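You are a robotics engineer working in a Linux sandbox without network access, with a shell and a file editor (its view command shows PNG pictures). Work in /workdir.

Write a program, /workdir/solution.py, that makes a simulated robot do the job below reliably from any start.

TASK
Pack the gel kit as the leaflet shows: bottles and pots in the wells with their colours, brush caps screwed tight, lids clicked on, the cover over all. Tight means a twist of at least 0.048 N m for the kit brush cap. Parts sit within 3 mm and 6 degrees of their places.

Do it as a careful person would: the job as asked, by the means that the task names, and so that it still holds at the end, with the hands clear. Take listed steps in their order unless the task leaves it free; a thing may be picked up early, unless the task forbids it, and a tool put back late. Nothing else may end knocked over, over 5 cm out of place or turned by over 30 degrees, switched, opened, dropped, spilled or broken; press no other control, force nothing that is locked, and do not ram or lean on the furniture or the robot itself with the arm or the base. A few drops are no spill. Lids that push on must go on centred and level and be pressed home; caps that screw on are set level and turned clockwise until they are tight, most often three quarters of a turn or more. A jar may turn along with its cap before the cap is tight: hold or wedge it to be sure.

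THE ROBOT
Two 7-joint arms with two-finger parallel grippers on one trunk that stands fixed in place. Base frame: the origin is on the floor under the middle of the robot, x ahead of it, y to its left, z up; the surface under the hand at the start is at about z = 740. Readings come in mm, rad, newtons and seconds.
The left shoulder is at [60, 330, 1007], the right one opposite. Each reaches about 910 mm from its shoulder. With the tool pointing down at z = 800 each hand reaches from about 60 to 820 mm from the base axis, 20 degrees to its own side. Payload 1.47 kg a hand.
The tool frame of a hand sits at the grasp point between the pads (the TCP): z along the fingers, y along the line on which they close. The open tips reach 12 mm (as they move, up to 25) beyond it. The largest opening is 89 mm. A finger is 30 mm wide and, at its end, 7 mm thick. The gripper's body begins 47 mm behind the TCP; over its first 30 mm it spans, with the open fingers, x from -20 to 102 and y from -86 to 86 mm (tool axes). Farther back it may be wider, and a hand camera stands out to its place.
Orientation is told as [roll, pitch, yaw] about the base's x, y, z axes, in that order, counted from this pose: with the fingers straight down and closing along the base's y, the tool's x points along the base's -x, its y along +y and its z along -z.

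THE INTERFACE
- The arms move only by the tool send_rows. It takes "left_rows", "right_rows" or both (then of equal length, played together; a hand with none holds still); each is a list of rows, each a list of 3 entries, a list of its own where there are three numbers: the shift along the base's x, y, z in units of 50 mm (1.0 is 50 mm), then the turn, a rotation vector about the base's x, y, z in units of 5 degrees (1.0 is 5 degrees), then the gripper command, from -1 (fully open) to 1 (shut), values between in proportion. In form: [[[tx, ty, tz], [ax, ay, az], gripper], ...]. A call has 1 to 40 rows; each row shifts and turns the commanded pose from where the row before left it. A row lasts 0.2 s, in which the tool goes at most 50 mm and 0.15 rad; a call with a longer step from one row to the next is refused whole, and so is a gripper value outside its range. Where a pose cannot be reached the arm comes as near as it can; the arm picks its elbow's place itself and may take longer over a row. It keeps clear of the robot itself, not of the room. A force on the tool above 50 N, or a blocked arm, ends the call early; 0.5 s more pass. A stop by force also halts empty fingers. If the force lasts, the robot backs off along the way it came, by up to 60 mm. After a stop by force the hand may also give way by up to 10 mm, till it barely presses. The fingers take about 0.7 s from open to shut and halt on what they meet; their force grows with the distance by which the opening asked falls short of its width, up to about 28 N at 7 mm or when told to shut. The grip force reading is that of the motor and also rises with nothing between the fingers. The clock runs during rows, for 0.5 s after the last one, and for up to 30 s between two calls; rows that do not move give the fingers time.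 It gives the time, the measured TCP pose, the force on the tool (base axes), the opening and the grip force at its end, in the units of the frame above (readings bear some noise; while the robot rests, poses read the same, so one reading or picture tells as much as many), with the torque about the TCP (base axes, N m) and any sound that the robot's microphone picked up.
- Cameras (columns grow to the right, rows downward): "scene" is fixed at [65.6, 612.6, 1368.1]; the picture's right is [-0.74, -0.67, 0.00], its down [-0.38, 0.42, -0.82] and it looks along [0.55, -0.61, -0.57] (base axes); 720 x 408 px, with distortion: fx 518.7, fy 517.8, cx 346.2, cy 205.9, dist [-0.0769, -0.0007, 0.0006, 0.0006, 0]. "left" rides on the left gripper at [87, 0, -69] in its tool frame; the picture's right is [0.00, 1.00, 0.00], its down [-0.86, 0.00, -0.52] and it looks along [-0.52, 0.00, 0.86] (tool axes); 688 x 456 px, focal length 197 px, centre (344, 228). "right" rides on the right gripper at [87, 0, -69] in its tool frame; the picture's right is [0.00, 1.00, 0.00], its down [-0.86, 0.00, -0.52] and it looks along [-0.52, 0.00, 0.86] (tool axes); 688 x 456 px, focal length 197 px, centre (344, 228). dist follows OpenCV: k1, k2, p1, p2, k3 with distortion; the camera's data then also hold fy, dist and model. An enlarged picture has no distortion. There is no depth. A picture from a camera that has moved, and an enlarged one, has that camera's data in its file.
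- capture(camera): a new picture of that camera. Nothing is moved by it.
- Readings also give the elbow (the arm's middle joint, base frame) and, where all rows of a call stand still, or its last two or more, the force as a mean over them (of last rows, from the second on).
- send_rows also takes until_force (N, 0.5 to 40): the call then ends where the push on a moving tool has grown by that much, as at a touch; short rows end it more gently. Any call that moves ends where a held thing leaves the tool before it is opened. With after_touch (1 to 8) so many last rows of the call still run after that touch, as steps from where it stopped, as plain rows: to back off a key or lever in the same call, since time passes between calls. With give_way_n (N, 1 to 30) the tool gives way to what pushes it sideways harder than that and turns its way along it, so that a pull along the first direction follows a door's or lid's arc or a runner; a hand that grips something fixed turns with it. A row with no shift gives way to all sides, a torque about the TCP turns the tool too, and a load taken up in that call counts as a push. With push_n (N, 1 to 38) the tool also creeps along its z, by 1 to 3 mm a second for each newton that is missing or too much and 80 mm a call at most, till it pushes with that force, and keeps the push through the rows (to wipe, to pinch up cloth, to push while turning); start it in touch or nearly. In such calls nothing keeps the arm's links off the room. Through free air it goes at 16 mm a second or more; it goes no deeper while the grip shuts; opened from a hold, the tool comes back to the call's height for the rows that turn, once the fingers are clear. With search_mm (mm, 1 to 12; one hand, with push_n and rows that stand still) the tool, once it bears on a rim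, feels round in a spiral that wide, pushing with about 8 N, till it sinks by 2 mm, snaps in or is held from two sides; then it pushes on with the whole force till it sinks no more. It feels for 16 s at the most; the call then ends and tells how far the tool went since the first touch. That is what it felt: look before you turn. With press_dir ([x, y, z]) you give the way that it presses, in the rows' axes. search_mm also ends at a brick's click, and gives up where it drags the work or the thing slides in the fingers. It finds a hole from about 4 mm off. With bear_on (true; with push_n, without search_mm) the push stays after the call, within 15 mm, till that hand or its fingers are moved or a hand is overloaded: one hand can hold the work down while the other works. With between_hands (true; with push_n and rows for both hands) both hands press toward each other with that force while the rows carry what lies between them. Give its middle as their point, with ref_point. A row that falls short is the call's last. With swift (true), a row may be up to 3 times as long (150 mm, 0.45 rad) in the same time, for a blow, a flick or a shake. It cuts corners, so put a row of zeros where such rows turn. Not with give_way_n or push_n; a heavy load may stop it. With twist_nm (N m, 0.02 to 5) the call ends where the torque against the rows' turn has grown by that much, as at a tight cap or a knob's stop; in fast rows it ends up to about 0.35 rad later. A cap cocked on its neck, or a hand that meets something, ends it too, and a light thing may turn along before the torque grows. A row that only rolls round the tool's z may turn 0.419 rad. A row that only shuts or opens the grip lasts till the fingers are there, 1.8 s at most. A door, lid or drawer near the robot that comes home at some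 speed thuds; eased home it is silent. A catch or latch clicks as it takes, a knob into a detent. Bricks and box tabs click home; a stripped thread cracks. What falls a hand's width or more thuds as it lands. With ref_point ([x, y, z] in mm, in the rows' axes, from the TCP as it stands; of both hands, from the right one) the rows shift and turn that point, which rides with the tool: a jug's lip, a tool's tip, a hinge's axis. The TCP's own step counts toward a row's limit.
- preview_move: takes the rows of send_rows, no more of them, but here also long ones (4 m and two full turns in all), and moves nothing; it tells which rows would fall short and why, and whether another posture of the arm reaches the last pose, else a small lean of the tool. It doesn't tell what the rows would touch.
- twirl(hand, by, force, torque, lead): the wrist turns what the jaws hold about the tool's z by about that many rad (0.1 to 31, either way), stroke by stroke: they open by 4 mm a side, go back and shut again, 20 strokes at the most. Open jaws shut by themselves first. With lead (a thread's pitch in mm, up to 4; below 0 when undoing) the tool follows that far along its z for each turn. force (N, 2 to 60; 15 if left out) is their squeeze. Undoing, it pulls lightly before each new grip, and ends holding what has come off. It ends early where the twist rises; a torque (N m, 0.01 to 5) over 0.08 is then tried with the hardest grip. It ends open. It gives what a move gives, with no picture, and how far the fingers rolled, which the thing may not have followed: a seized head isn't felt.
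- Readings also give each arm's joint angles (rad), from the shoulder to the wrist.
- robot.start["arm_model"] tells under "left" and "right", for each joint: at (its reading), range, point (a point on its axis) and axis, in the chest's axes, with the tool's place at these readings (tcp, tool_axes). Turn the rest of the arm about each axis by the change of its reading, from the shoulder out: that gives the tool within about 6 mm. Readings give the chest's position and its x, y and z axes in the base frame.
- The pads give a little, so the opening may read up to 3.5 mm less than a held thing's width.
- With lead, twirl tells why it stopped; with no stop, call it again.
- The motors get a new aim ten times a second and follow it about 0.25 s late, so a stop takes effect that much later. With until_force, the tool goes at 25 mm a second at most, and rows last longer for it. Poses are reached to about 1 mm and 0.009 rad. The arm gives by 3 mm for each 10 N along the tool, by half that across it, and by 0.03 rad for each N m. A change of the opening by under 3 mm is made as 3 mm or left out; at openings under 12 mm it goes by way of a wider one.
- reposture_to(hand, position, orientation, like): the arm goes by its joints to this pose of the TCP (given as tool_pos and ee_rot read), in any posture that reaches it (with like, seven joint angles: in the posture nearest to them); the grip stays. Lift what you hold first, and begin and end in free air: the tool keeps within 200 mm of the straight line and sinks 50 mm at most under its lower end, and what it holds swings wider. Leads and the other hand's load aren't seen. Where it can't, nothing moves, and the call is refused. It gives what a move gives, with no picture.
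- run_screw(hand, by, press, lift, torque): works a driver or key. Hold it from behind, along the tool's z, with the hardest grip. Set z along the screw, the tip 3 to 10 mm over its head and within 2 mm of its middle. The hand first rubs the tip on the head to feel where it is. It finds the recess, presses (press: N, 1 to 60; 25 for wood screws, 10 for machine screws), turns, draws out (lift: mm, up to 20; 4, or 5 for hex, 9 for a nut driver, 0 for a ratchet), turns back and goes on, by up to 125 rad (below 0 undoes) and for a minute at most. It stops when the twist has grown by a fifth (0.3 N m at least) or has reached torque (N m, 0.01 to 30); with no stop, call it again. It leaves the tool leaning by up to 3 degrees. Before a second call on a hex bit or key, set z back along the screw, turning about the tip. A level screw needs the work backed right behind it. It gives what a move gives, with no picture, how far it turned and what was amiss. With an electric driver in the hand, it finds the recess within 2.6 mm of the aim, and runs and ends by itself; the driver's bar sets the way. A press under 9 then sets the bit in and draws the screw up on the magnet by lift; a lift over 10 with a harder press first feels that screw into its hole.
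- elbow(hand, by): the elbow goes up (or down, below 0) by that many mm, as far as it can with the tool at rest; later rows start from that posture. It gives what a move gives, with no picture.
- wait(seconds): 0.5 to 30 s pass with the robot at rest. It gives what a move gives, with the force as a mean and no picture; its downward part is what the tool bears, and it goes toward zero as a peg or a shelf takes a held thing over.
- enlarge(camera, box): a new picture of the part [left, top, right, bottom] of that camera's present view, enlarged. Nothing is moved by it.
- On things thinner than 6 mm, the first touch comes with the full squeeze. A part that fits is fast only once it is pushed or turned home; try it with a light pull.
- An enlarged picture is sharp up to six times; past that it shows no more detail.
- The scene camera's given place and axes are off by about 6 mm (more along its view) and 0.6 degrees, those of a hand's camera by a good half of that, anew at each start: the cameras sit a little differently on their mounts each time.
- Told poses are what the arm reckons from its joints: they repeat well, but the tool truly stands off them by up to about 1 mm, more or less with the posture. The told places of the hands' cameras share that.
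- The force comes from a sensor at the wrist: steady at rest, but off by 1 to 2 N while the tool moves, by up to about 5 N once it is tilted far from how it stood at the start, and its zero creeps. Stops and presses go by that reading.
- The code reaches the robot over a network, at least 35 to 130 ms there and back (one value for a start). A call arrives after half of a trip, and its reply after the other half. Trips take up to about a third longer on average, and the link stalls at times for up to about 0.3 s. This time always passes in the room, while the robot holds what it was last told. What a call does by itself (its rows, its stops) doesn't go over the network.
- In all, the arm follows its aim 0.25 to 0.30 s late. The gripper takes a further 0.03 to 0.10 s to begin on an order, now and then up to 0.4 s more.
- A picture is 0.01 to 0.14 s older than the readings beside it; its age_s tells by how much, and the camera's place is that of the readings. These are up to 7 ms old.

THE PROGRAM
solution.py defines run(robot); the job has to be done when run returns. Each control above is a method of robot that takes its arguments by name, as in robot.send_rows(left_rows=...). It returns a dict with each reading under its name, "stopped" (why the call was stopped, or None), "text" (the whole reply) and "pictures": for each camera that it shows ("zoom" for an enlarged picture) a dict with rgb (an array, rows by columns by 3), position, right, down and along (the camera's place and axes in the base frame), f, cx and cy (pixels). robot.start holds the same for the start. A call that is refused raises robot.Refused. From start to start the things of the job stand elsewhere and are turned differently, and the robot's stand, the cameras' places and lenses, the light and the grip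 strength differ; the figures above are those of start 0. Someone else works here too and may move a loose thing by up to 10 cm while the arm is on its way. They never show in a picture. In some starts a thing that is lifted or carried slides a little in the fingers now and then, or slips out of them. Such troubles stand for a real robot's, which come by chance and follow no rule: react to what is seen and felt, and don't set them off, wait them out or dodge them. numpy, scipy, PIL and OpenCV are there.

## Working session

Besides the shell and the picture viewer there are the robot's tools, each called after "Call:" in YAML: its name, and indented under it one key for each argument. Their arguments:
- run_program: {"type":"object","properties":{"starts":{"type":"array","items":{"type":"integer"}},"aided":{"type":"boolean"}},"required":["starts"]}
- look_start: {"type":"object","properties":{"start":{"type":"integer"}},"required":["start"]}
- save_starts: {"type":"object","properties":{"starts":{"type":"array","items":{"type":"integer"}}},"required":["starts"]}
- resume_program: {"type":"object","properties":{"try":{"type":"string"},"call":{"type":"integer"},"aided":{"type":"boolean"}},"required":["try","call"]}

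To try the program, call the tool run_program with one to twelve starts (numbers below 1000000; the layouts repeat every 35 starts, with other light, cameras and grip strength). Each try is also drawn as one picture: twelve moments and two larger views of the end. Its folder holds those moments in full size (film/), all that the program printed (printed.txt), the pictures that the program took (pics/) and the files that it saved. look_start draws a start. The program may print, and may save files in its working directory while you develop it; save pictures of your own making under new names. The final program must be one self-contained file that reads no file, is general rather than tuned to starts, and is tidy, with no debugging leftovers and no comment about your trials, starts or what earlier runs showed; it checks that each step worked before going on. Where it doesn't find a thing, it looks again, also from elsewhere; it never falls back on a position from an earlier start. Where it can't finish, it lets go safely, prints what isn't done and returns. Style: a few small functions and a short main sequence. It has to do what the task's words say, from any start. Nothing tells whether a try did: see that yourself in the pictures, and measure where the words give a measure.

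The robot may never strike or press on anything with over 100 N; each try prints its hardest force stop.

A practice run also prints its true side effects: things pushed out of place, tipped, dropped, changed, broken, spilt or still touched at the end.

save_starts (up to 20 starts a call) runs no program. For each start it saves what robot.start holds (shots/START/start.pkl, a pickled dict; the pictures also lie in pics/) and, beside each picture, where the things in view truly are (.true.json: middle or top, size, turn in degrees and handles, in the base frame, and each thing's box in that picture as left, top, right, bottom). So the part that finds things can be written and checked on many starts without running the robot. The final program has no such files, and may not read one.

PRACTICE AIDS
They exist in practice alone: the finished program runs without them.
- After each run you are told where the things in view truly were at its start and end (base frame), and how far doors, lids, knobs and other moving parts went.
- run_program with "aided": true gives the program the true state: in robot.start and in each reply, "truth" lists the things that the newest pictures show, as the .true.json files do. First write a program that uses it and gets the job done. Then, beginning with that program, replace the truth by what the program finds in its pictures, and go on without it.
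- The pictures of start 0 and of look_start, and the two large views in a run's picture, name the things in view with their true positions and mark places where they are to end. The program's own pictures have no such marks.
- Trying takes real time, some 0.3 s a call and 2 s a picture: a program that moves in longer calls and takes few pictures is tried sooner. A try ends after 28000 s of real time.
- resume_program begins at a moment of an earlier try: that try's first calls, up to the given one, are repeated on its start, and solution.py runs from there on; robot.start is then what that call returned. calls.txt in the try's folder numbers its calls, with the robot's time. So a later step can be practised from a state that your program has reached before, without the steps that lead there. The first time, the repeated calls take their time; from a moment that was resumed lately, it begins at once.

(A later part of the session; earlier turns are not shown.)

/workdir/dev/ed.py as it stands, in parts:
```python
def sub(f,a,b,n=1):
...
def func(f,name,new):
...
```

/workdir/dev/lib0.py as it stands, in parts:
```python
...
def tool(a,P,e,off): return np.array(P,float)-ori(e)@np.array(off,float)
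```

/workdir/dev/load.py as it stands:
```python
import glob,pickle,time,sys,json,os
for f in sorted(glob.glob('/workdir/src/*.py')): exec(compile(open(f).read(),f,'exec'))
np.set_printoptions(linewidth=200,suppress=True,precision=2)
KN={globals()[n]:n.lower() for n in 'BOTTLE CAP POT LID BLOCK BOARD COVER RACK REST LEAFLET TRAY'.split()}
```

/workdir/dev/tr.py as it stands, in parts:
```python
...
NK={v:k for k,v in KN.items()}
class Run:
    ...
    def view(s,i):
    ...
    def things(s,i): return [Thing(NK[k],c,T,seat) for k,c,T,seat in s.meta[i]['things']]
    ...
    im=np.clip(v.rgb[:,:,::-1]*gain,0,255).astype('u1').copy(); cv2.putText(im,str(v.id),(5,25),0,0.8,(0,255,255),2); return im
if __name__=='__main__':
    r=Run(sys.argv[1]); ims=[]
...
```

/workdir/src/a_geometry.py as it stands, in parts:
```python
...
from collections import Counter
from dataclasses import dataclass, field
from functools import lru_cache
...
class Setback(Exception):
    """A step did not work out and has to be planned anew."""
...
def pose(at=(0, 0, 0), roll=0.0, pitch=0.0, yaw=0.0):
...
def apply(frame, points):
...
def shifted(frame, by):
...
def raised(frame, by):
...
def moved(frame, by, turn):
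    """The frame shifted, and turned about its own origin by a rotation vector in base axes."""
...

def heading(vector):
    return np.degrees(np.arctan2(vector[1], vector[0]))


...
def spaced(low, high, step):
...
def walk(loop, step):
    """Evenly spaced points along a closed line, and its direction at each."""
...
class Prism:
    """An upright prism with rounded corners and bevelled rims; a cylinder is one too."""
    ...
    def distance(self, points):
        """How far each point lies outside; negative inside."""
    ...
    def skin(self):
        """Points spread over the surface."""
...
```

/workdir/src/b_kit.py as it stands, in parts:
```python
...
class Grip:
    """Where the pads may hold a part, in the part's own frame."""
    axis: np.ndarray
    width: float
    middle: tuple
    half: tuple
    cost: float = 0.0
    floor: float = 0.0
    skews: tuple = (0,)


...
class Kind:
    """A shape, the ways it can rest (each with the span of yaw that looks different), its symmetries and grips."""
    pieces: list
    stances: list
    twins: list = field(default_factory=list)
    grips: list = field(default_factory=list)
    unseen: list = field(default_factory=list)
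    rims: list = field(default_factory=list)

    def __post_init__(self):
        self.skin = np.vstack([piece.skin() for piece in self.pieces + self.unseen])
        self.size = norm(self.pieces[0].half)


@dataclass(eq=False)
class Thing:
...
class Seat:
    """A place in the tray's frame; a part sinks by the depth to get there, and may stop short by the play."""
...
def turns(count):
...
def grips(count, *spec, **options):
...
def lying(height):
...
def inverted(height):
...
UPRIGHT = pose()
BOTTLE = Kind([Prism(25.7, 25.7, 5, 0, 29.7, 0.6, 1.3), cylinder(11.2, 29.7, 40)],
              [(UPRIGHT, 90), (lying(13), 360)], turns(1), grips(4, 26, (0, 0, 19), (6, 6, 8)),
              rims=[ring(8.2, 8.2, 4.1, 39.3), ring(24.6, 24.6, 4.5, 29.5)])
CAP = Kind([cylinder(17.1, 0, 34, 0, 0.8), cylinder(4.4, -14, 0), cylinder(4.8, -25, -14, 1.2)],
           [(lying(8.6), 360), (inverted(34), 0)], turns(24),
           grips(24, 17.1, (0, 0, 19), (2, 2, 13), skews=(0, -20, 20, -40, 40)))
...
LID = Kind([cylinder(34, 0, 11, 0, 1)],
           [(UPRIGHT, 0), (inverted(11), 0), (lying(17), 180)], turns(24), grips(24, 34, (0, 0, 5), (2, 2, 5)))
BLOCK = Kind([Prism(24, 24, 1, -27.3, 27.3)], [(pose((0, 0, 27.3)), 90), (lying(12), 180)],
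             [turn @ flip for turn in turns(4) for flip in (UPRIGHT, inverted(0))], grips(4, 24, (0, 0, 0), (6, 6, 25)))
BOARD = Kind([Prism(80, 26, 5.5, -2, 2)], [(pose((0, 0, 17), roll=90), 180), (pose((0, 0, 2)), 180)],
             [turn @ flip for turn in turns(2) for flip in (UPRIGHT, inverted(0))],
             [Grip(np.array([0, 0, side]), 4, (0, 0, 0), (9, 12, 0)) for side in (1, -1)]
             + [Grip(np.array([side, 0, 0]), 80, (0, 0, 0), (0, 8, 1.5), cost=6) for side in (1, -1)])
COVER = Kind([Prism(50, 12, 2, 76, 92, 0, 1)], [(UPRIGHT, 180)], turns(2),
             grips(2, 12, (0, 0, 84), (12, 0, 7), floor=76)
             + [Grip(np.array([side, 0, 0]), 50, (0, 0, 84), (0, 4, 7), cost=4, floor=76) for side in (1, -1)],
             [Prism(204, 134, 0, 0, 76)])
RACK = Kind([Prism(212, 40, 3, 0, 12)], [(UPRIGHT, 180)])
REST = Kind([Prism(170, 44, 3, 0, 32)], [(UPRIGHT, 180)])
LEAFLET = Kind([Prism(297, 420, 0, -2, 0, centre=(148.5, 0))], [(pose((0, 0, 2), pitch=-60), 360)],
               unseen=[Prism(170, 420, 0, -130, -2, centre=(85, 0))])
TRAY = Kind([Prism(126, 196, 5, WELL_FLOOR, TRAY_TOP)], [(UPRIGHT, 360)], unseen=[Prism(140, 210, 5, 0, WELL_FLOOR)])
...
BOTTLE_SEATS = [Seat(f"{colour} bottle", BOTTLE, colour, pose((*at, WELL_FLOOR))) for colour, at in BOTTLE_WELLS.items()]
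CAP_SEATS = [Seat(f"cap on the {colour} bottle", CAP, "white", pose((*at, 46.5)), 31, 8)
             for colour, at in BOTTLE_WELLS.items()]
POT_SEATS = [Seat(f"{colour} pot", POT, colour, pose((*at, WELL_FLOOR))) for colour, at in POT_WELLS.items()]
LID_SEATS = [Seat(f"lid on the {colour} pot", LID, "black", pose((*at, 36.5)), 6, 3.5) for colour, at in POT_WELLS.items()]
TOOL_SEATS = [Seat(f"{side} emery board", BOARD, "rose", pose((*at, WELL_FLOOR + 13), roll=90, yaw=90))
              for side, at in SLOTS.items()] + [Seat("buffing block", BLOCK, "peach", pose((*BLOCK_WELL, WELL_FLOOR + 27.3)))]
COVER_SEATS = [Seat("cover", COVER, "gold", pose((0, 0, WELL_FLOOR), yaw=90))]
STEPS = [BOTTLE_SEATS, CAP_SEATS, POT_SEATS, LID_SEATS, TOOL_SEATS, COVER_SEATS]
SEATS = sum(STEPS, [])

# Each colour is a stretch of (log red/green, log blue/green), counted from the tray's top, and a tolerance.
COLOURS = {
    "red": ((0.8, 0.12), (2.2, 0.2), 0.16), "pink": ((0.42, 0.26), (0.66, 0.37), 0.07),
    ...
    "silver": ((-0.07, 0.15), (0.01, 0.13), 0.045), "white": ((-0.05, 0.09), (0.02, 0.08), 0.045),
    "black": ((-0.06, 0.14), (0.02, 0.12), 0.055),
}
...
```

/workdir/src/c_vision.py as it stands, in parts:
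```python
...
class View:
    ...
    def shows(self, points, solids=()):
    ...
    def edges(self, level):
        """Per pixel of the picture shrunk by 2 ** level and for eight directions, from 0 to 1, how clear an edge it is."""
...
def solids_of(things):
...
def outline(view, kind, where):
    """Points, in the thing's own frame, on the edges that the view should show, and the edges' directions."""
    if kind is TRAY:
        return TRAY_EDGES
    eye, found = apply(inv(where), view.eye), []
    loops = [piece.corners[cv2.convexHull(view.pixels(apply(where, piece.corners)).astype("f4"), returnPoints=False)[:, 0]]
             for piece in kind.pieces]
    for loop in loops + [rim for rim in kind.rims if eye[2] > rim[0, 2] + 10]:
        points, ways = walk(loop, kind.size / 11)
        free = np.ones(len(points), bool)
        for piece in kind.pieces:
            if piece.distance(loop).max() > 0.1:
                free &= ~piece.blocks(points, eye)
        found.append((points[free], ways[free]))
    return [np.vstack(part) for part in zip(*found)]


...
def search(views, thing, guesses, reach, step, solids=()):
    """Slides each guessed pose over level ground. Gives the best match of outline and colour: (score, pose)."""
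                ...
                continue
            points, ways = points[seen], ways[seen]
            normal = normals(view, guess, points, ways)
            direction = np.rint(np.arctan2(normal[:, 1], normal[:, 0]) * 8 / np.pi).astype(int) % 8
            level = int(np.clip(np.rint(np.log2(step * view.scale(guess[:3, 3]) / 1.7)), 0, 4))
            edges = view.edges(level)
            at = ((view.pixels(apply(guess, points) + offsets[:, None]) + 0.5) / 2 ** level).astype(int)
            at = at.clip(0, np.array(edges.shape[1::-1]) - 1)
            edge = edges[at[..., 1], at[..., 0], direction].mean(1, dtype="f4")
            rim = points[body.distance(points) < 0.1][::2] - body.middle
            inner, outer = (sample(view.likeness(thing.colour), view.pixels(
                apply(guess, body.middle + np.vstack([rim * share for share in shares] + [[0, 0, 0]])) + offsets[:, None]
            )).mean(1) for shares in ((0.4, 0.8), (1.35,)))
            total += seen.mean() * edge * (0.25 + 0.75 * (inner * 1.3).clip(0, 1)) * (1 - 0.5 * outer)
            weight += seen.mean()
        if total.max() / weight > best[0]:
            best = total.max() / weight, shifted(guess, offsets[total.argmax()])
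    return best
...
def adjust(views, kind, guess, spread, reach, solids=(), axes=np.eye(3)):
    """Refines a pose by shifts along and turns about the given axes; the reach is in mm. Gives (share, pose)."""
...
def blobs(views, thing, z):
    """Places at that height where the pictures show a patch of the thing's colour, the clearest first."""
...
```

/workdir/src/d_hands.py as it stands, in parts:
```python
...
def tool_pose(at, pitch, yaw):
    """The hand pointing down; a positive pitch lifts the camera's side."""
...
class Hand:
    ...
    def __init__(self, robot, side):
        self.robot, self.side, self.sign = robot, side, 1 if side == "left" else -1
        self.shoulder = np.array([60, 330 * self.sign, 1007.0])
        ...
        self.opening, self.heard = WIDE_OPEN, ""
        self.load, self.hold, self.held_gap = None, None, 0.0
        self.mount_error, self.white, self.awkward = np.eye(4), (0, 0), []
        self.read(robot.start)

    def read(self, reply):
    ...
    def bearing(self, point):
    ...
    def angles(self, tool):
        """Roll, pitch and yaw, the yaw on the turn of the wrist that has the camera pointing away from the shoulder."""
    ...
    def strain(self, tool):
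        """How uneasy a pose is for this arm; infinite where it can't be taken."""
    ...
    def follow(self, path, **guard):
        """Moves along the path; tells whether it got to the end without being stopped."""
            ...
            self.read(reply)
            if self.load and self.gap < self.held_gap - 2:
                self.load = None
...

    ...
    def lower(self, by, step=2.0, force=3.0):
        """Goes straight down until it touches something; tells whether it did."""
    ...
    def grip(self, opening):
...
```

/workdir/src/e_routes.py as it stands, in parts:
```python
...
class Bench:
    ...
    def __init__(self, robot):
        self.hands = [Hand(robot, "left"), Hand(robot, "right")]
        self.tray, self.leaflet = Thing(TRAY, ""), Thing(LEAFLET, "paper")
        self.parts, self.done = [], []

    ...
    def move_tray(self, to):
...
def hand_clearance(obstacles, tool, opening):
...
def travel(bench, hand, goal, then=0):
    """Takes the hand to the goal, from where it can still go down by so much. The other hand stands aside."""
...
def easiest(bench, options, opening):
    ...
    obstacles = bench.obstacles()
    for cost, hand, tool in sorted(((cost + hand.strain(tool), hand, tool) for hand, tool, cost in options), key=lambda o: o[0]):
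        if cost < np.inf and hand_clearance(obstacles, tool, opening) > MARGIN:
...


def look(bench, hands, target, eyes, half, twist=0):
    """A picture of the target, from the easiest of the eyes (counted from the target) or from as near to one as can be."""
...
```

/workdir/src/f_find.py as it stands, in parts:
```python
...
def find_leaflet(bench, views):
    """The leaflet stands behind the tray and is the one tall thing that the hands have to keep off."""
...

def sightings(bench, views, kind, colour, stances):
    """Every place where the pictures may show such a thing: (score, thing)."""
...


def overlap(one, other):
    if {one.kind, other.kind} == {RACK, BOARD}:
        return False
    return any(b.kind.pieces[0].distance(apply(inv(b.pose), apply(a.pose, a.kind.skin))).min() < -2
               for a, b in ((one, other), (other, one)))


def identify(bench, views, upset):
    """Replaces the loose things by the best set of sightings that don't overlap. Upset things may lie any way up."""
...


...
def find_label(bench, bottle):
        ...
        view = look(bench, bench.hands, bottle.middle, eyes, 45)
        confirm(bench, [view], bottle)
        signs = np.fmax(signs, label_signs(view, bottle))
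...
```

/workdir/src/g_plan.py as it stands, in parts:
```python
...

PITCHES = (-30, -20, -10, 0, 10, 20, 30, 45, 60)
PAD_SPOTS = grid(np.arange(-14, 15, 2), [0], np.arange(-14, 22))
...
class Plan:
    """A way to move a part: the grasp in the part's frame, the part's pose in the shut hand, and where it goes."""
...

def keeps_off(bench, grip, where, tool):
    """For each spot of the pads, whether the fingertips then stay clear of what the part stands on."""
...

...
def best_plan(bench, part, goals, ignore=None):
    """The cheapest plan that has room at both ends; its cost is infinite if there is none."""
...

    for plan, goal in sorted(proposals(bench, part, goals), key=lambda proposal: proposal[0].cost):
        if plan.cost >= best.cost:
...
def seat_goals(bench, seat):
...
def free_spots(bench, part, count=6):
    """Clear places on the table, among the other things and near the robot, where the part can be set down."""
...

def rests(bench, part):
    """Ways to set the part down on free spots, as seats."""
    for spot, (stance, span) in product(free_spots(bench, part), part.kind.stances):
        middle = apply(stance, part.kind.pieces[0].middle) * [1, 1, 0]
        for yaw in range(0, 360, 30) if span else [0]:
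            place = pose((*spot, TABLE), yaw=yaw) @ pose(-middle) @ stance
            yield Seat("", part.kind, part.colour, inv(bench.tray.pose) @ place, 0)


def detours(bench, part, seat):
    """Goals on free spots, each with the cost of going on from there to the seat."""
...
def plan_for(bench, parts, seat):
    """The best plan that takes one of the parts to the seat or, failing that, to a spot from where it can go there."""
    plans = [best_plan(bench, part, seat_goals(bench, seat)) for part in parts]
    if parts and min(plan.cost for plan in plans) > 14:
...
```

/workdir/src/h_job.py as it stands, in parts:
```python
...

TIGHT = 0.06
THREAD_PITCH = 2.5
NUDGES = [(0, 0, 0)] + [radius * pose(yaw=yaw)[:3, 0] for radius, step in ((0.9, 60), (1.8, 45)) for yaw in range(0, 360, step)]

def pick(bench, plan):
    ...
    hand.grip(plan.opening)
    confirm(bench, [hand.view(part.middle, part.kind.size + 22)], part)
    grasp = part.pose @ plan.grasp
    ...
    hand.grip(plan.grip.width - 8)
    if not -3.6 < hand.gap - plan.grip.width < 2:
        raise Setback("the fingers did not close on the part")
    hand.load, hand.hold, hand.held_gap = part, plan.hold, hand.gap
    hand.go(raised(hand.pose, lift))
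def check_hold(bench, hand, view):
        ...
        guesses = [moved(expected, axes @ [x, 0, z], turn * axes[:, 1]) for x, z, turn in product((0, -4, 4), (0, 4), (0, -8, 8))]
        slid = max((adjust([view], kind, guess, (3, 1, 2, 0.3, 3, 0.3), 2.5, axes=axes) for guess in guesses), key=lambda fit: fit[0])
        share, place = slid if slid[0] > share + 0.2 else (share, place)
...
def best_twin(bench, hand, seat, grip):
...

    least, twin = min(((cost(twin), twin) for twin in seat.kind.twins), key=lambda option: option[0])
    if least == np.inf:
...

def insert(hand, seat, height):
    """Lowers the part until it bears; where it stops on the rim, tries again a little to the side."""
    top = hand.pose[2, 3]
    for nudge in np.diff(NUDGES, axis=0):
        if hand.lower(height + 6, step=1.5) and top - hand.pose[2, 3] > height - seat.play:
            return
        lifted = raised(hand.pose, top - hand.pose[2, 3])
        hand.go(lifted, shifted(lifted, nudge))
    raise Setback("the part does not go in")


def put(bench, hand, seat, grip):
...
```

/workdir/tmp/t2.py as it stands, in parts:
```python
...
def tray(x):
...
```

Call:
resume_program:
  try: "013_start0"
  call: 219
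  aided: true

```text
start 0: the program ran to its end; ended at 438 s after 54 calls; force stops 0; side effects: gk brush is still touched; picture: runs/014_start0/film.png
truly, at the start (base frame, mm): red kit bottle middle [585.0, 329.0, 760.0], turned 0.0 degrees; pink kit bottle middle [539.0, 182.0, 760.0], turned -94.0 degrees; purple kit bottle middle [424.0, 214.0, 760.0], turned 140.0 degrees; teal kit bottle middle [426.0, 274.0, 760.0], turned -95.0 degrees; gold glitter pot middle [680.0, -462.0, 755.0], turned -138.0 degrees; silver glitter pot middle [434.0, -205.0, 755.0], turned 15.0 degrees; blue glitter pot middle [591.0, -265.0, 755.0], turned -81.0 degrees; buffing block middle [629.0, -339.0, 768.0], turned 86.0 degrees; mini emery board middle [506.0, 73.0, 757.0], turned -103.0 degrees; mini emery board middle [483.0, -29.0, 757.0], turned -103.0 degrees; clear kit cover middle [705.0, 276.0, 786.0], turned 101.0 degrees; kit brush cap middle [453.0, -394.0, 748.0], turned -172.0 degrees; kit brush cap middle [512.0, -217.0, 749.0], turned 120.0 degrees; kit brush cap middle [558.0, -423.0, 749.0], turned -44.0 degrees; kit brush cap middle [584.0, -179.0, 749.0], turned -155.0 degrees; pot lid middle [745.0, -85.0, 745.0], turned 34.0 degrees
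truly, at the end (base frame, mm): red kit bottle middle [670.0, 72.0, 772.0], turned -95.0 degrees; pink kit bottle middle [671.0, 23.0, 772.0], turned -91.0 degrees; purple kit bottle middle [670.0, -24.0, 772.0], turned -92.0 degrees; teal kit bottle middle [670.0, -73.0, 772.0], turned -90.0 degrees; silver glitter pot middle [434.0, -205.0, 755.0], turned 15.0 degrees; blue glitter pot middle [591.0, -265.0, 755.0], turned -81.0 degrees; buffing block middle [629.0, -339.0, 768.0], turned 86.0 degrees; mini emery board middle [506.0, 73.0, 757.0], turned -103.0 degrees; mini emery board middle [483.0, -29.0, 757.0], turned -103.0 degrees; clear kit cover middle [705.0, 276.0, 786.0], turned 101.0 degrees; kit brush cap middle [453.0, -394.0, 748.0], turned -172.0 degrees; kit brush cap middle [670.0, 72.0, 787.0], turned 25.0 degrees; kit brush cap middle [558.0, -423.0, 749.0], turned -44.0 degrees; kit brush cap middle [584.0, -179.0, 749.0], turned -155.0 degrees; pot lid middle [745.0, -85.0, 745.0], turned 34.0 degrees; pot lid middle [476.0, -319.0, 745.0], turned 10.0 degrees
162.9:0.060 159.7:0.060 156.7:0.080 153.9:0.070 150.9:0.100 [('red', -95.0, 772.0), ('kit', 25.0, 787.0)] 147.9:0.140 144.9:0.190 141.9:0.180 138.9:0.160 135.7:0.120 [('red', -95.0, 772.0), ('kit', 25.0, 787.0)] 132.9:0.130 130.0:0.120 126.8:0.150 124.2:0.160 120.9:0.180 [('red', -95.0, 772.0), ('kit', 25.0, 787.0)] 118.1:0.160 115.1:0.160 111.8:0.140 108.6:0.110 106.0:0.130 [('red', -95.0, 772.0), ('kit', 25.0, 787.0)] 102.9:0.160 99.9:0.170 96.8:0.170 93.9:0.160 90.8:0.150 [('red', -95.0, 772.0), ('kit', 25.0, 787.0)] 87.9:0.140 85.0:0.120 81.9:0.150 79.1:0.150 76.1:0.190 [('red', -95.0, 772.0), ('kit', 25.0, 787.0)] 73.1:0.170 69.9:0.140 67.1:0.140 63.9:0.120 61.0:0.130 [('red', -95.0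, 772.0), ('kit', 25.0, 787.0)] 57.8:0.150 55.0:0.170 52.0:0.180 49.0:0.150 45.8:0.130 [('red', -95.0, 772.0), ('kit', 25.0, 787.0)] 42.8:0.130 40.0:0.120 36.9:0.140 34.1:0.170 30.9:0.170 [('red', -95.0, 772.0), ('kit', 25.0, 787.0)]
clock: 438.0
left_tool_pos: [670.3, 71.4, 827.2]
left_ee_rot: [0.004, -0.007, 0.539]
left_force: [0.0, 0.2, 0.2]
left_mean force: [-0.07, 0.23, 0.22]
left_torque: [0.0, -0.06, 0.17]
left_finger_gap: 16.7
left_grip_force: 16.7
left_joint angles: [0.517, 0.819, -0.173, 1.26, 0.136, 1.073, -2.269]
left_elbow: [280.9, 215.0, 1168.9]
right_tool_pos: [300.3, -450.0, 1020.4]
right_ee_rot: [0.002, 0.348, 3.142]
right_force: [-0.4, -0.3, 0.0]
right_mean force: [-0.32, -0.3, 0.02]
right_torque: [0.05, -0.06, 0.01]
right_finger_gap: 25.9
right_grip_force: 0.0
right_joint angles: [-0.613, -1.038, -0.005, 2.744, 0.209, 1.159, -0.672]
right_elbow: [-125.2, -200.0, 1200.9]
left joints allow a turn about the tool's z of: [0.873, -5.76]
chest position: [0.1, -0.1, 1007.0]
chest axes: [[1.0, 0.0, 0.0], [0.0, 1.0, 0.0], [0.0, 0.0, 1.0]]
```

```bash
cd /workdir; cat > tmp/e1.py <<'E'
exec(open('/workdir/dev/ed.py').read())
sub('b','''    rims: list = field(default_factory=list)

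    def __post_init__(self):
        self.skin = np.vstack([piece.skin() for piece in self.pieces + self.unseen])
        self.size = norm(self.pieces[0].half)
''','''    rims: list = field(default_factory=list)
    fineness: int = 11

    def __post_init__(self):
        self.skin = np.vstack([piece.skin() for piece in self.pieces + self.unseen])
        self.size = norm(self.pieces[0].half)
''')
sub('c','walk(loop, kind.size / 11)','walk(loop, kind.size / kind.fineness)')
sub('b','''(0, 8, 1.5), cost=6) for side in (1, -1)])''','''(0, 8, 1.5), cost=6) for side in (1, -1)], fineness=32)''')
sub('c','''            edge = edges[at[..., 1], at[..., 0], direction].mean(1, dtype="f4")
''','''            rarity = (np.bincount(direction)[direction] + len(direction) / 16) ** -0.5
            edge = edges[at[..., 1], at[..., 0], direction].astype("f4") @ (rarity / rarity.sum())
''')
E
python tmp/e1.py; cat > tmp/c3.py <<'E'
exec(open('/workdir/dev/tr.py').read())
import re
def mid(kind,T): return apply(T,(kind.skin.min(0)+kind.skin.max(0))/2)
for name in sys.argv[1:]:
    r=Run(name)
    for e in r.events:
        if e['tag']!='settle' or len(e['views'])!=1: continue
        i=e['views'][0]; kind=NK[e['kind']]
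        if os.environ.get('K') and e['kind'] not in os.environ['K']: continue
        v=r.view(i); things=r.things(i)
        th=min((t for t in things if t.kind is kind),key=lambda t:norm(t.pose[:3,3]-e['guess'][:3,3])); th.pose=e['guess']
        solids=solids_of([t for t in things if t is not th])
        tr=r.meta[i]['truth']
        def err(T):
            k=min(tr,key=lambda k:norm(mid(kind,T)-k['centre'])); d=mid(kind,T)-k['centre']; return '(%4.1f %4.1f)'%tuple(d[:2]) if norm(d)<20 else '(   --    )'
        sh,p=adjust([v],kind,th.pose,(3,3,0,0,0,8),2.5,solids); sc=search([v],th,[p],1,1,solids)[0]
        centre=pose(th.middle); gs=[centre@pose(yaw=y)@inv(centre)@th.pose for y in (0,-7,7)]
        q=search([v],th,gs,12,1.5,solids)[1]; sh2,q=adjust([v],kind,q,(3,3,0,0,0,8),1.8,solids); sc2=search([v],th,[q],1,1,solids)[0]
        print(name[4:],i,th.colour,e['kind'],'prior',err(th.pose),'adj %.2f %.2f'%(sh,sc),err(p),'search %.2f %.2f'%(sh2,sc2),err(q),flush=True)
E
K=board,cap python tmp/c3.py 013_start0 013_start17
```

```text
Traceback (most recent call last):
  File "/workdir/tmp/c3.py", line 1, in <module>
    exec(open('/workdir/dev/tr.py').read())
    ~~~~^^^^^^^^^^^^^^^^^^^^^^^^^^^^^^^^^^^
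  File "<string>", line 29, in <module>
ValueError: invalid literal for int() with base 10: '013_start17'
```

```bash
cd /workdir; sed -i "s/^if __name__=='__main__':/if sys.argv[0].endswith('tr.py'):/" dev/tr.py; K=board,cap python tmp/c3.py 013_start0 013_start17
```

```text
start0 179 white cap prior ( 0.0  0.5) adj 0.93 0.44 (-0.9  0.0) search 0.94 0.44 (-0.8  0.0)
start0 193 white cap prior (-0.0  0.7) adj 1.00 0.58 ( 0.1  0.1) search 1.00 0.58 ( 0.1  0.1)
start0 199 white cap prior ( 0.1  0.1) adj 0.86 0.40 (-0.3 -0.9) search 0.86 0.40 (-0.3 -0.9)
start0 226 white cap prior (-0.8  0.0) adj 0.97 0.50 ( 0.3  0.4) search 0.97 0.50 ( 0.3  0.4)
start0 242 white cap prior ( 0.2  1.3) adj 1.00 0.42 ( 0.4  1.6) search 1.00 0.41 ( 0.4  1.6)
start0 248 white cap prior ( 0.4  1.6) adj 0.98 0.37 ( 0.0 -0.0) search 0.89 0.36 ( 0.0 -0.0)
start0 275 white cap prior (-0.8  0.3) adj 0.98 0.46 (-0.4  0.5) search 0.99 0.46 (-0.4  0.5)
start0 287 white cap prior (-0.5  0.1) adj 0.90 0.45 (-0.2  0.2) search 0.90 0.44 (-0.2  0.2)
start0 291 white cap prior (-0.2  0.2) adj 0.98 0.47 (-0.6 -0.0) search 0.98 0.46 (-0.6 -0.0)
start0 307 white cap prior ( 0.0  0.4) adj 1.00 0.58 (-0.1  0.4) search 1.00 0.60 (-0.1  0.4)
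start0 311 white cap prior (-0.1  0.4) adj 0.97 0.48 ( 0.1  0.1) search 1.00 0.50 ( 0.1  0.1)
start0 337 white cap prior ( 1.1  0.1) adj 0.96 0.48 ( 0.1  0.5) search 0.96 0.48 ( 0.1  0.4)
start0 349 white cap prior (-0.5  1.1) adj 0.94 0.45 (-0.4  1.1) search 0.94 0.45 (-0.4  1.1)
start0 353 white cap prior (-0.4  1.1) adj 0.99 0.50 (-0.7  0.7) search 0.99 0.50 (-0.7  0.7)
start0 371 white cap prior ( 0.0  0.8) adj 1.00 0.54 ( 0.1  0.9) search 0.98 0.54 ( 0.1  0.9)
start0 375 white cap prior ( 0.1  0.9) adj 0.79 0.51 (-0.2  1.0) search 0.81 0.51 (-0.2  1.0)
start0 569 rose board prior (-0.3 -0.1) adj 0.99 0.43 (-0.0  0.1) search 0.99 0.43 (-0.0  0.1)
start0 615 rose board prior (-8.0  0.0) adj 0.81 0.45 (-6.9  0.4) search 0.89 0.47 ( 0.6  0.4)
start0 661 rose board prior ( 0.2 -0.2) adj 1.00 0.45 ( 0.1 -0.1) search 0.96 0.44 ( 0.3  0.8)
start0 729 rose board prior (   --    ) adj 0.31 0.05 (   --    ) search 0.35 0.06 (   --    )
start17 176 white cap prior ( 0.6 -0.3) adj 1.00 0.45 ( 0.2 -0.8) search 0.99 0.45 ( 0.2 -0.8)
start17 190 white cap prior (-0.6  0.9) adj 0.88 0.25 (-0.8  1.0) search 0.88 0.25 (-0.8  1.0)
start17 194 white cap prior (-0.8  1.0) adj 1.00 0.45 (-0.8  0.7) search 1.00 0.46 (-0.8  0.7)
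start17 220 white cap prior (-0.2  0.1) adj 0.95 0.35 (-1.0 -0.4) search 0.29 0.12 (-2.5 -2.6)
start17 264 white cap prior ( 0.6  0.5) adj 0.84 0.39 (-0.9  0.9) search 0.84 0.39 (-0.9  0.9)
start17 278 white cap prior (-0.0  0.9) adj 0.97 0.62 (-0.3  0.1) search 0.98 0.62 (-0.3  0.1)
start17 282 white cap prior (-0.3  0.1) adj 1.00 0.43 ( 0.0  0.9) search 1.00 0.44 ( 0.0  0.9)
start17 308 white cap prior (-0.2  0.1) adj 0.90 0.44 (-0.6 -0.4) search 0.90 0.44 (-0.6 -0.4)
start17 320 white cap prior (-0.2  0.7) adj 0.91 0.48 ( 0.2  0.7) search 0.92 0.48 ( 0.2  0.7)
start17 324 white cap prior ( 0.2  0.7) adj 0.93 0.52 (-0.0  0.1) search 0.93 0.52 (-0.0  0.1)
start17 338 white cap prior (-1.2  0.4) adj 0.98 0.36 (-2.0  0.3) search 0.97 0.36 (-2.0  0.4)
start17 342 white cap prior (-2.0  0.4) adj 0.92 0.42 (-0.7 -0.0) search 0.89 0.43 (-0.7 -0.0)
start17 369 white cap prior (-0.7  0.7) adj 0.91 0.49 ( 0.6  0.3) search 0.91 0.49 ( 0.6  0.3)
start17 381 white cap prior (-0.2  1.7) adj 0.89 0.47 ( 0.3  0.2) search 0.88 0.47 ( 0.3  0.2)
start17 386 white cap prior ( 0.3  0.2) adj 0.99 0.57 (-1.2 -0.3) search 0.99 0.57 (-1.2 -0.3)
start17 400 white cap prior (-0.8  0.7) adj 0.79 0.26 (-0.3  0.8) search 0.81 0.27 (-0.3  0.8)
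start17 404 white cap prior (-0.3  0.8) adj 0.98 0.36 (-0.2  0.7) search 0.94 0.37 (-0.2  0.7)
start17 642 rose board prior (-0.2  1.1) adj 1.00 0.47 (-0.5  0.9) search 0.90 0.37 ( 1.6 -3.1)
start17 692 rose board prior (-8.0  0.0) adj 0.83 0.49 (-7.9  0.5) search 0.91 0.55 ( 0.9  0.6)
start17 736 rose board prior (-0.1  0.5) adj 1.00 0.55 (-1.1  1.2) search 1.00 0.54 (-0.3 -0.4)
start17 776 rose board prior ( 0.4  0.3) adj 1.00 0.55 (-0.1  0.1) search 1.00 0.55 (-0.1  0.1)
start17 827 rose board prior ( 1.1 -1.3) adj 0.90 0.51 ( 0.9  0.7) search 0.89 0.51 ( 0.9  0.7)
```

```bash
cd /workdir; cat > tmp/e2.py <<'E'
exec(open('/workdir/dev/ed.py').read())
# ---- kit
sub('b','''    """Where the pads may hold a part, in the part's own frame."""''','''    """Where the pads may hold a part, in its own frame. The tips stay so far above the floor; the width may give."""''')
sub('b','''    floor: float = 0.0
    skews''','''    above: float = 2.4
    give: float = 3.6
    skews''')
sub('b','''[(UPRIGHT, 0), (inverted(11), 0), (lying(17), 180)]''','''[(UPRIGHT, 0), (lying(17), 360), (inverted(11), 0)]''')
sub('b','''grips(4, 24, (0, 0, 0), (6, 6, 25)))''','''
             grips(4, 24, (0, 0, 0), (6, 6, 25), give=6.8))''')
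s=open('/workdir/src/b_kit.py').read()
a=s.index('BOARD = Kind'); b=s.index('RACK = Kind')
s=s[:a]+'''BOARD = Kind([Prism(80, 26, 5.5, -2, 2)],
             [(pose((0, 0, height), roll=roll), 180) for height, roll in ((17, 90), (13, 90), (2, 0), (14, 0))],
             [turn @ flip for turn in turns(2) for flip in (UPRIGHT, inverted(0))],
             [Grip(np.array([0, 0, side]), 4, (0, 0, 0), (9, 12, 0), give=2.5) for side in (1, -1)]
             + [Grip(np.array([side, 0, 0]), 80, (0, edge, 0), (0, 3, 1.5), cost=6, above=0.3)
                for side, edge in product((1, -1), (5, -5))], fineness=32)
COVER = Kind([Prism(50, 12, 2, 76, 92, 0, 1)], [(UPRIGHT, 180)], turns(2),
             grips(2, 12, (0, 0, 84), (12, 0, 7), above=78.4)
             + [Grip(np.array([side, 0, 0]), 50, (0, 0, 84), (0, 4, 7), cost=4, above=78.4) for side in (1, -1)],
             [Prism(204, 134, 0, 0, 76)])
'''+s[b:]
s=s.replace(', \n',',\n')
open('/workdir/src/b_kit.py','w').write(s)
sub('b','''        self.size = norm(self.pieces[0].half)
''','''        self.size = norm(self.pieces[0].half)

    def foot(self, where):
        """The height of the lowest point in that pose."""
        return apply(where, self.skin)[:, 2].min()
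''')
sub('b','''STEPS = [BOTTLE_SEATS, CAP_SEATS, POT_SEATS, LID_SEATS, TOOL_SEATS, COVER_SEATS]
SEATS = sum(STEPS, [])''','''SEATS = BOTTLE_SEATS + CAP_SEATS + POT_SEATS + LID_SEATS + TOOL_SEATS + COVER_SEATS''')
sub('b','''    "black": ((-0.06, 0.14), (0.02, 0.12), 0.055),''','''    "black": ((-0.06, 0.14), (0.02, 0.12), 0.055), "ivory": ((-0.01, -0.01), (0.01, 0.01), 0.05),''')
# ---- hands
sub('d','self.load, self.hold, self.held_gap = None, None, 0.0','self.load, self.hold = None, None')
sub('d','self.gap < self.held_gap - 2','self.gap < self.opening + 1.2')
sub('e','Thing(TRAY, "")','Thing(TRAY, "ivory")')
sub('e','self.parts, self.done = [], []','self.parts, self.done, self.sweeps = [], [], 0')
# ---- finding
func('f','settle','''
def fit(views, thing, guess, reach, solids):
    """Refines the pose of a thing that rests on level ground: (merit, pose)."""
    share, place = adjust(views, thing.kind, guess, (3, 3, 0, 0, 0, 8), reach, solids)
    return share * search(views, thing, [place], 1, 1, solids)[0], place


def turned(thing, yaws):
    centre = pose(thing.middle)
    return [centre @ pose(yaw=yaw) @ inv(centre) @ thing.pose for yaw in yaws]


def refind(views, thing, yaws, reach, step, solids=()):
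    """The best fit of the thing where it was last seen or nearby: (merit, pose)."""
    nearby = search(views, thing, turned(thing, yaws), reach, step, solids)[1]
    return max((fit(views, thing, guess, step + 1, solids) for guess in (thing.pose, nearby)), key=first)
''')
sub('a','''def heading(vector):''','''def first(option):
    return option[0]


def heading(vector):''')
func('f','sightings','''
def sightings(bench, views, thing, upset):
    """Every place where the pictures may show such a thing: (merit, thing). An upset one may lie any way up."""
    kind, solids, step = thing.kind, solids_of(bench.things()), max(2.5, thing.kind.size / 20)
    ways = product(enumerate(kind.stances), (TABLE, TABLE + TRAY_TOP)) if upset else [((0, kind.stances[0]), TABLE)]
    for (rank, (stance, span)), floor in ways:
        middle = apply(stance, kind.pieces[0].middle)
        places = [place for place in blobs(views, thing, floor + middle[2]) if bench.floor(place) == floor
                  and any(view.shows(place[None], solids)[0] for view in views)]
        for place in places[:12 if floor == TABLE else 4]:
            near = [view for view in views if view.shows(place[None])[0]]
            guesses = [pose(place, yaw=yaw) @ pose(-middle) @ stance
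                       for yaw in np.arange(0, max(span, 1), np.clip(300 / kind.size, 5, 15))]
            rough = search(near, thing, guesses, max(5 * step, kind.size / 2), step, solids)[1]
            merit, found = fit(near, thing, rough, 1.2 * step, solids)
            yield merit * (0.85 if rank else 1), Thing(kind, thing.colour, found)
''')
func('f','identify','''
def identify(bench, found):
    """Adds the best set of sightings that don't overlap to the packed parts; tells whether nothing is missing."""
    wanted = Counter([(seat.kind, seat.colour) for seat in SEATS if seat not in bench.done] + FIXTURES)
    for merit, thing in sorted(found, key=first, reverse=True):
        if merit > 0.07 and wanted[thing.kind, thing.colour] and not any(overlap(thing, part) for part in bench.parts):
            wanted[thing.kind, thing.colour] -= 1
            bench.parts.append(thing)
    return not any(wanted[seat.kind, seat.colour] for seat in SEATS)
''')
sub('b','''
# Each colour''','''FIXTURES = [(RACK, "wood"), (REST, "wood")]

# Each colour''')
func('f','overlap','''
def overlap(one, other):
    if {one.kind, other.kind} == {RACK, BOARD} or one.seat and other.seat:
        return False
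    return any(b.kind.pieces[0].distance(apply(inv(b.pose), apply(a.pose, a.kind.skin))).min() < -2
               for a, b in ((one, other), (other, one)))
''')
func('f','survey','''
def sweep(bench):
    """Pictures of the whole table, from other places each time."""
    views, shift = [], 45 * np.array([np.sin(2 * bench.sweeps), np.sin(5 * bench.sweeps), 0])
    bench.sweeps += 1
    for hand in bench.hands:
        for ahead, aside in ((-150, 110), (20, 110), (190, 110), (190, 370), (20, 370), (-150, 370)):
            target = bench.tray.pose[:3, 3] + [ahead, aside * hand.sign, 0] + shift
            views.append(look(bench, [hand], target, [(0, 0, 420)], 190))
    return views


def survey(bench, seat=None):
    """Finds all things anew. After a setback at a seat, its part may sit there already, and any may be upset."""
    found, packed = [], [part for part in bench.parts if part.seat in bench.done]
    for again in range(3):
        views = sweep(bench)
        bench.parts = list(packed)
        if seat:
            bench.move_tray(refind(views, bench.tray, range(-30, 31, 5), 110, 5)[1])
            part = Thing(seat.kind, seat.colour, bench.tray.pose @ seat.pose, seat)
            merit, place = fit(views, part, part.pose, 2.5, solids_of(bench.things()))
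            found += [(merit, part)] if merit > 0.15 and norm(place - part.pose) < 3 else []
        find_leaflet(bench, views)
        for kind, colour in dict.fromkeys([(s.kind, s.colour) for s in SEATS if s not in bench.done] + FIXTURES):
            found += sightings(bench, views, Thing(kind, colour), (seat or again) and len(kind.stances) > 1)
        if identify(bench, found):
            return
''')
func('f','confirm','''
def confirm(bench, view, thing, reach=12):
    """Makes sure by a close picture that the thing is about where it was thought to be, and notes its exact pose."""
    merit, place = refind([view], thing, (0, -7, 7), reach, 1.5, solids_of(bench.things(thing)))
    if merit < 0.1:
        raise Setback("a part is not where it was seen")
    thing.pose = place
''')
sub('f','confirm(bench, [view], bottle)','confirm(bench, view, bottle)')
# ---- planning
sub('g','PITCHES = (-30, -20, -10, 0, 10, 20, 30, 45, 60)','PITCHES = (-35, -30, -20, -10, 0, 10, 20, 30, 40, 50, 55, 60)')
func('g','keeps_off','''
def keeps_off(bench, part, grip, where, tool):
    """For each spot of the pads, whether the fingertips then stay clear of what the part stands on."""
    middle = apply(where, grip.middle)
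    floor = max(bench.floor(middle), part.kind.foot(where) * (part.kind is not CAP))
    return middle[2] + (PAD_SPOTS * [-1, 0, 1]) @ tool[2, :3] - 15 * abs(tool[2, 0]) > floor + grip.above
''')
sub('g','keeps_off(bench, grip,','keeps_off(bench, part, grip,',2)
sub('g','part.kind.foot(where) * (part.kind is not CAP)','part.kind.foot(where)')
sub('g','key=lambda proposal: proposal[0].cost','key=lambda proposal: proposal[0].cost')
func('g','rests','''
def rests(bench, part):
    """Ways to set the part down on free spots, as seats, each with the rank of its stance."""
    stances = [(stance, span) for stance, span in part.kind.stances if part.kind.foot(stance) < 1]
    for spot, (rank, (stance, span)) in product(free_spots(bench, part), enumerate(stances)):
        middle = apply(stance, part.kind.pieces[0].middle) * [1, 1, 0]
        for yaw in range(0, span or 1, 30):
            place = pose((*spot, TABLE), yaw=yaw) @ pose(-middle) @ stance
            yield rank, Seat("", part.kind, part.colour, inv(bench.tray.pose) @ place, 0)
''')
sub('g','range(0, span or 1, 30)','range(0, 360 if span else 1, 30)')
func('g','detours','''
def direct_plan(bench, part, seat, ignore=None):
    if part.kind is BOTTLE and not part.label_known:
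        return Plan(np.inf)
    return best_plan(bench, part, seat_goals(bench, seat), ignore)


def detours(bench, part, seat):
    """Goals on free spots, each with the cost of going on from there to the seat."""
    goals = []
    for rank, rest in rests(bench, part):
        there = replace(part, pose=bench.tray.pose @ rest.pose)
        onward = min(direct_plan(bench, there, seat, part).cost + 2, 30 + 10 * rank)
        goals += [(rest, goal, onward) for _, goal, _ in seat_goals(bench, rest)]
    return sorted(goals, key=lambda goal: goal[2])
''')
sub('a','import dataclass, field','import dataclass, field, replace')
sub('g','plans = [best_plan(bench, part, seat_goals(bench, seat)) for part in parts]','plans = [direct_plan(bench, part, seat) for part in parts]')
# ---- handling
sub('h','TIGHT = 0.06','TIGHT = 0.065')
sub('h','''NUDGES = [(0, 0, 0)] + [radius * pose(yaw=yaw)[:3, 0] for radius, step in ((0.9, 60), (1.8, 45)) for yaw in range(0, 360, step)]''',
'''NUDGES = [radius * pose(yaw=yaw)[:3, 0] for radius, step in ((0, 360), (0.9, 60), (1.8, 45), (3.2, 45))
          for yaw in range(0, 360, step)]''')
sub('h','confirm(bench, [hand.view(part.middle, part.kind.size + 22)], part','confirm(bench, hand.view(part.middle, part.kind.size + 22), part',2)
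sub('h','if not -3.6 < hand.gap - plan.grip.width < 2:','if not -plan.grip.give < hand.gap - plan.grip.width < 2:')
sub('h','hand.load, hand.hold, hand.held_gap = part, plan.hold, hand.gap','hand.load, hand.hold = part, plan.hold')
sub('h','key=lambda fit: fit[0]','key=first'); sub('h','key=lambda option: option[0]','key=first',2); sub('e','key=lambda o: o[0]','key=first')
func('h','insert','''
def insert(hand, seat, height):
    """Lowers the part until it bears; where it stops on the rim, tries again a little to the side."""
    top = hand.pose
    for nudge in NUDGES:
        if nudge.any():
            hand.go(raised(hand.pose, top[2, 3] - hand.pose[2, 3]), shifted(top, nudge))
        if hand.lower(height + 6, step=1.5) and top[2, 3] - hand.pose[2, 3] > height - seat.play:
            return
    raise Setback("the part does not go in")
''')
func('h','screw','''
def best_arc(bench, cap, opening):
    """The hand and the clockwise stroke, as tool poses, that turn the cap best."""
    top, obstacles = apply(cap.pose, (0, 0, 41)), bench.obstacles(cap)
    best = np.inf, None, None
    for hand, pitch, half in product(bench.hands, range(0, 31, 5), (90, 60, 40, 25)):
        arc = [tool_pose(top, pitch, hand.bearing(top) + 180 + twist) for twist in spaced(-half, half, 5)[::-1]]
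        cost = max(hand.strain(raised(tool, 25)) for tool in arc) + pitch / 5 + 90 / half
        if cost < best[0] and all(hand_clearance(obstacles, tool, opening) > MARGIN for tool in arc[::4]):
            best = cost, hand, arc
    if best[0] == np.inf:
        raise Setback("no hand can turn the cap")
    return best[1:]


def is_tight(hand, rest):
    """Twists on in small steps and tells whether the cap withstands a tight cap's torque with the hand at rest."""
    for _ in range(4):
        twisted = moved(hand.pose, (0, 0, 0), (0, 0, -3))
        hand.follow([hand.pose, twisted, twisted, twisted])
        if hand.torque[2] - rest > TIGHT:
            return True
    return False


def screw(bench, cap):
    """Turns the cap clockwise, stroke by stroke, until the wrist feels that it is tight."""
    opening, angle = 29, 0
    hand, arc = best_arc(bench, cap, opening)
    travel(bench, hand, raised(arc[0], 35), 35)
    hand.grip(opening)
    before = cap.middle
    confirm(bench, hand.view(cap.middle, 40), cap, 3)
    hand.go(raised(shifted(arc[0], cap.middle - before), 35))
    if hand.lower(35, step=4):
        raise Setback("the fingers met something")
    stroke = [raised(tool, -THREAD_PITCH * 5 * step / 360) for step, tool in enumerate(arc)]
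    for _ in range(1200 // (5 * len(arc))):
        start = hand.pose
        hand.grip(9)
        if not 13 < hand.gap < 19:
            raise Setback("the cap is not between the fingers")
        rest = hand.torque[2]
        tight = not hand.follow(stroke, twist_nm=TIGHT) and is_tight(hand, rest)
        angle += hand.angles(start)[2] - hand.angles(hand.pose)[2]
        if tight and angle < 180 and not cap.begun:
            hand.go(start)
        hand.grip(opening)
        if tight:
            hand.go(raised(hand.pose, 40))
            return
        hand.go(start)
    raise Setback("the cap does not get tight")
''')
E
python tmp/e2.py; grep -n "seat.kind is COVER\|is not COVER" src/*.py
```

```text
src/h_job.py:70:        view = hand.view((hand.pose @ hand.hold)[:3, 3] if seat.kind is not COVER else hand.pose[:3, 3], 55)
```

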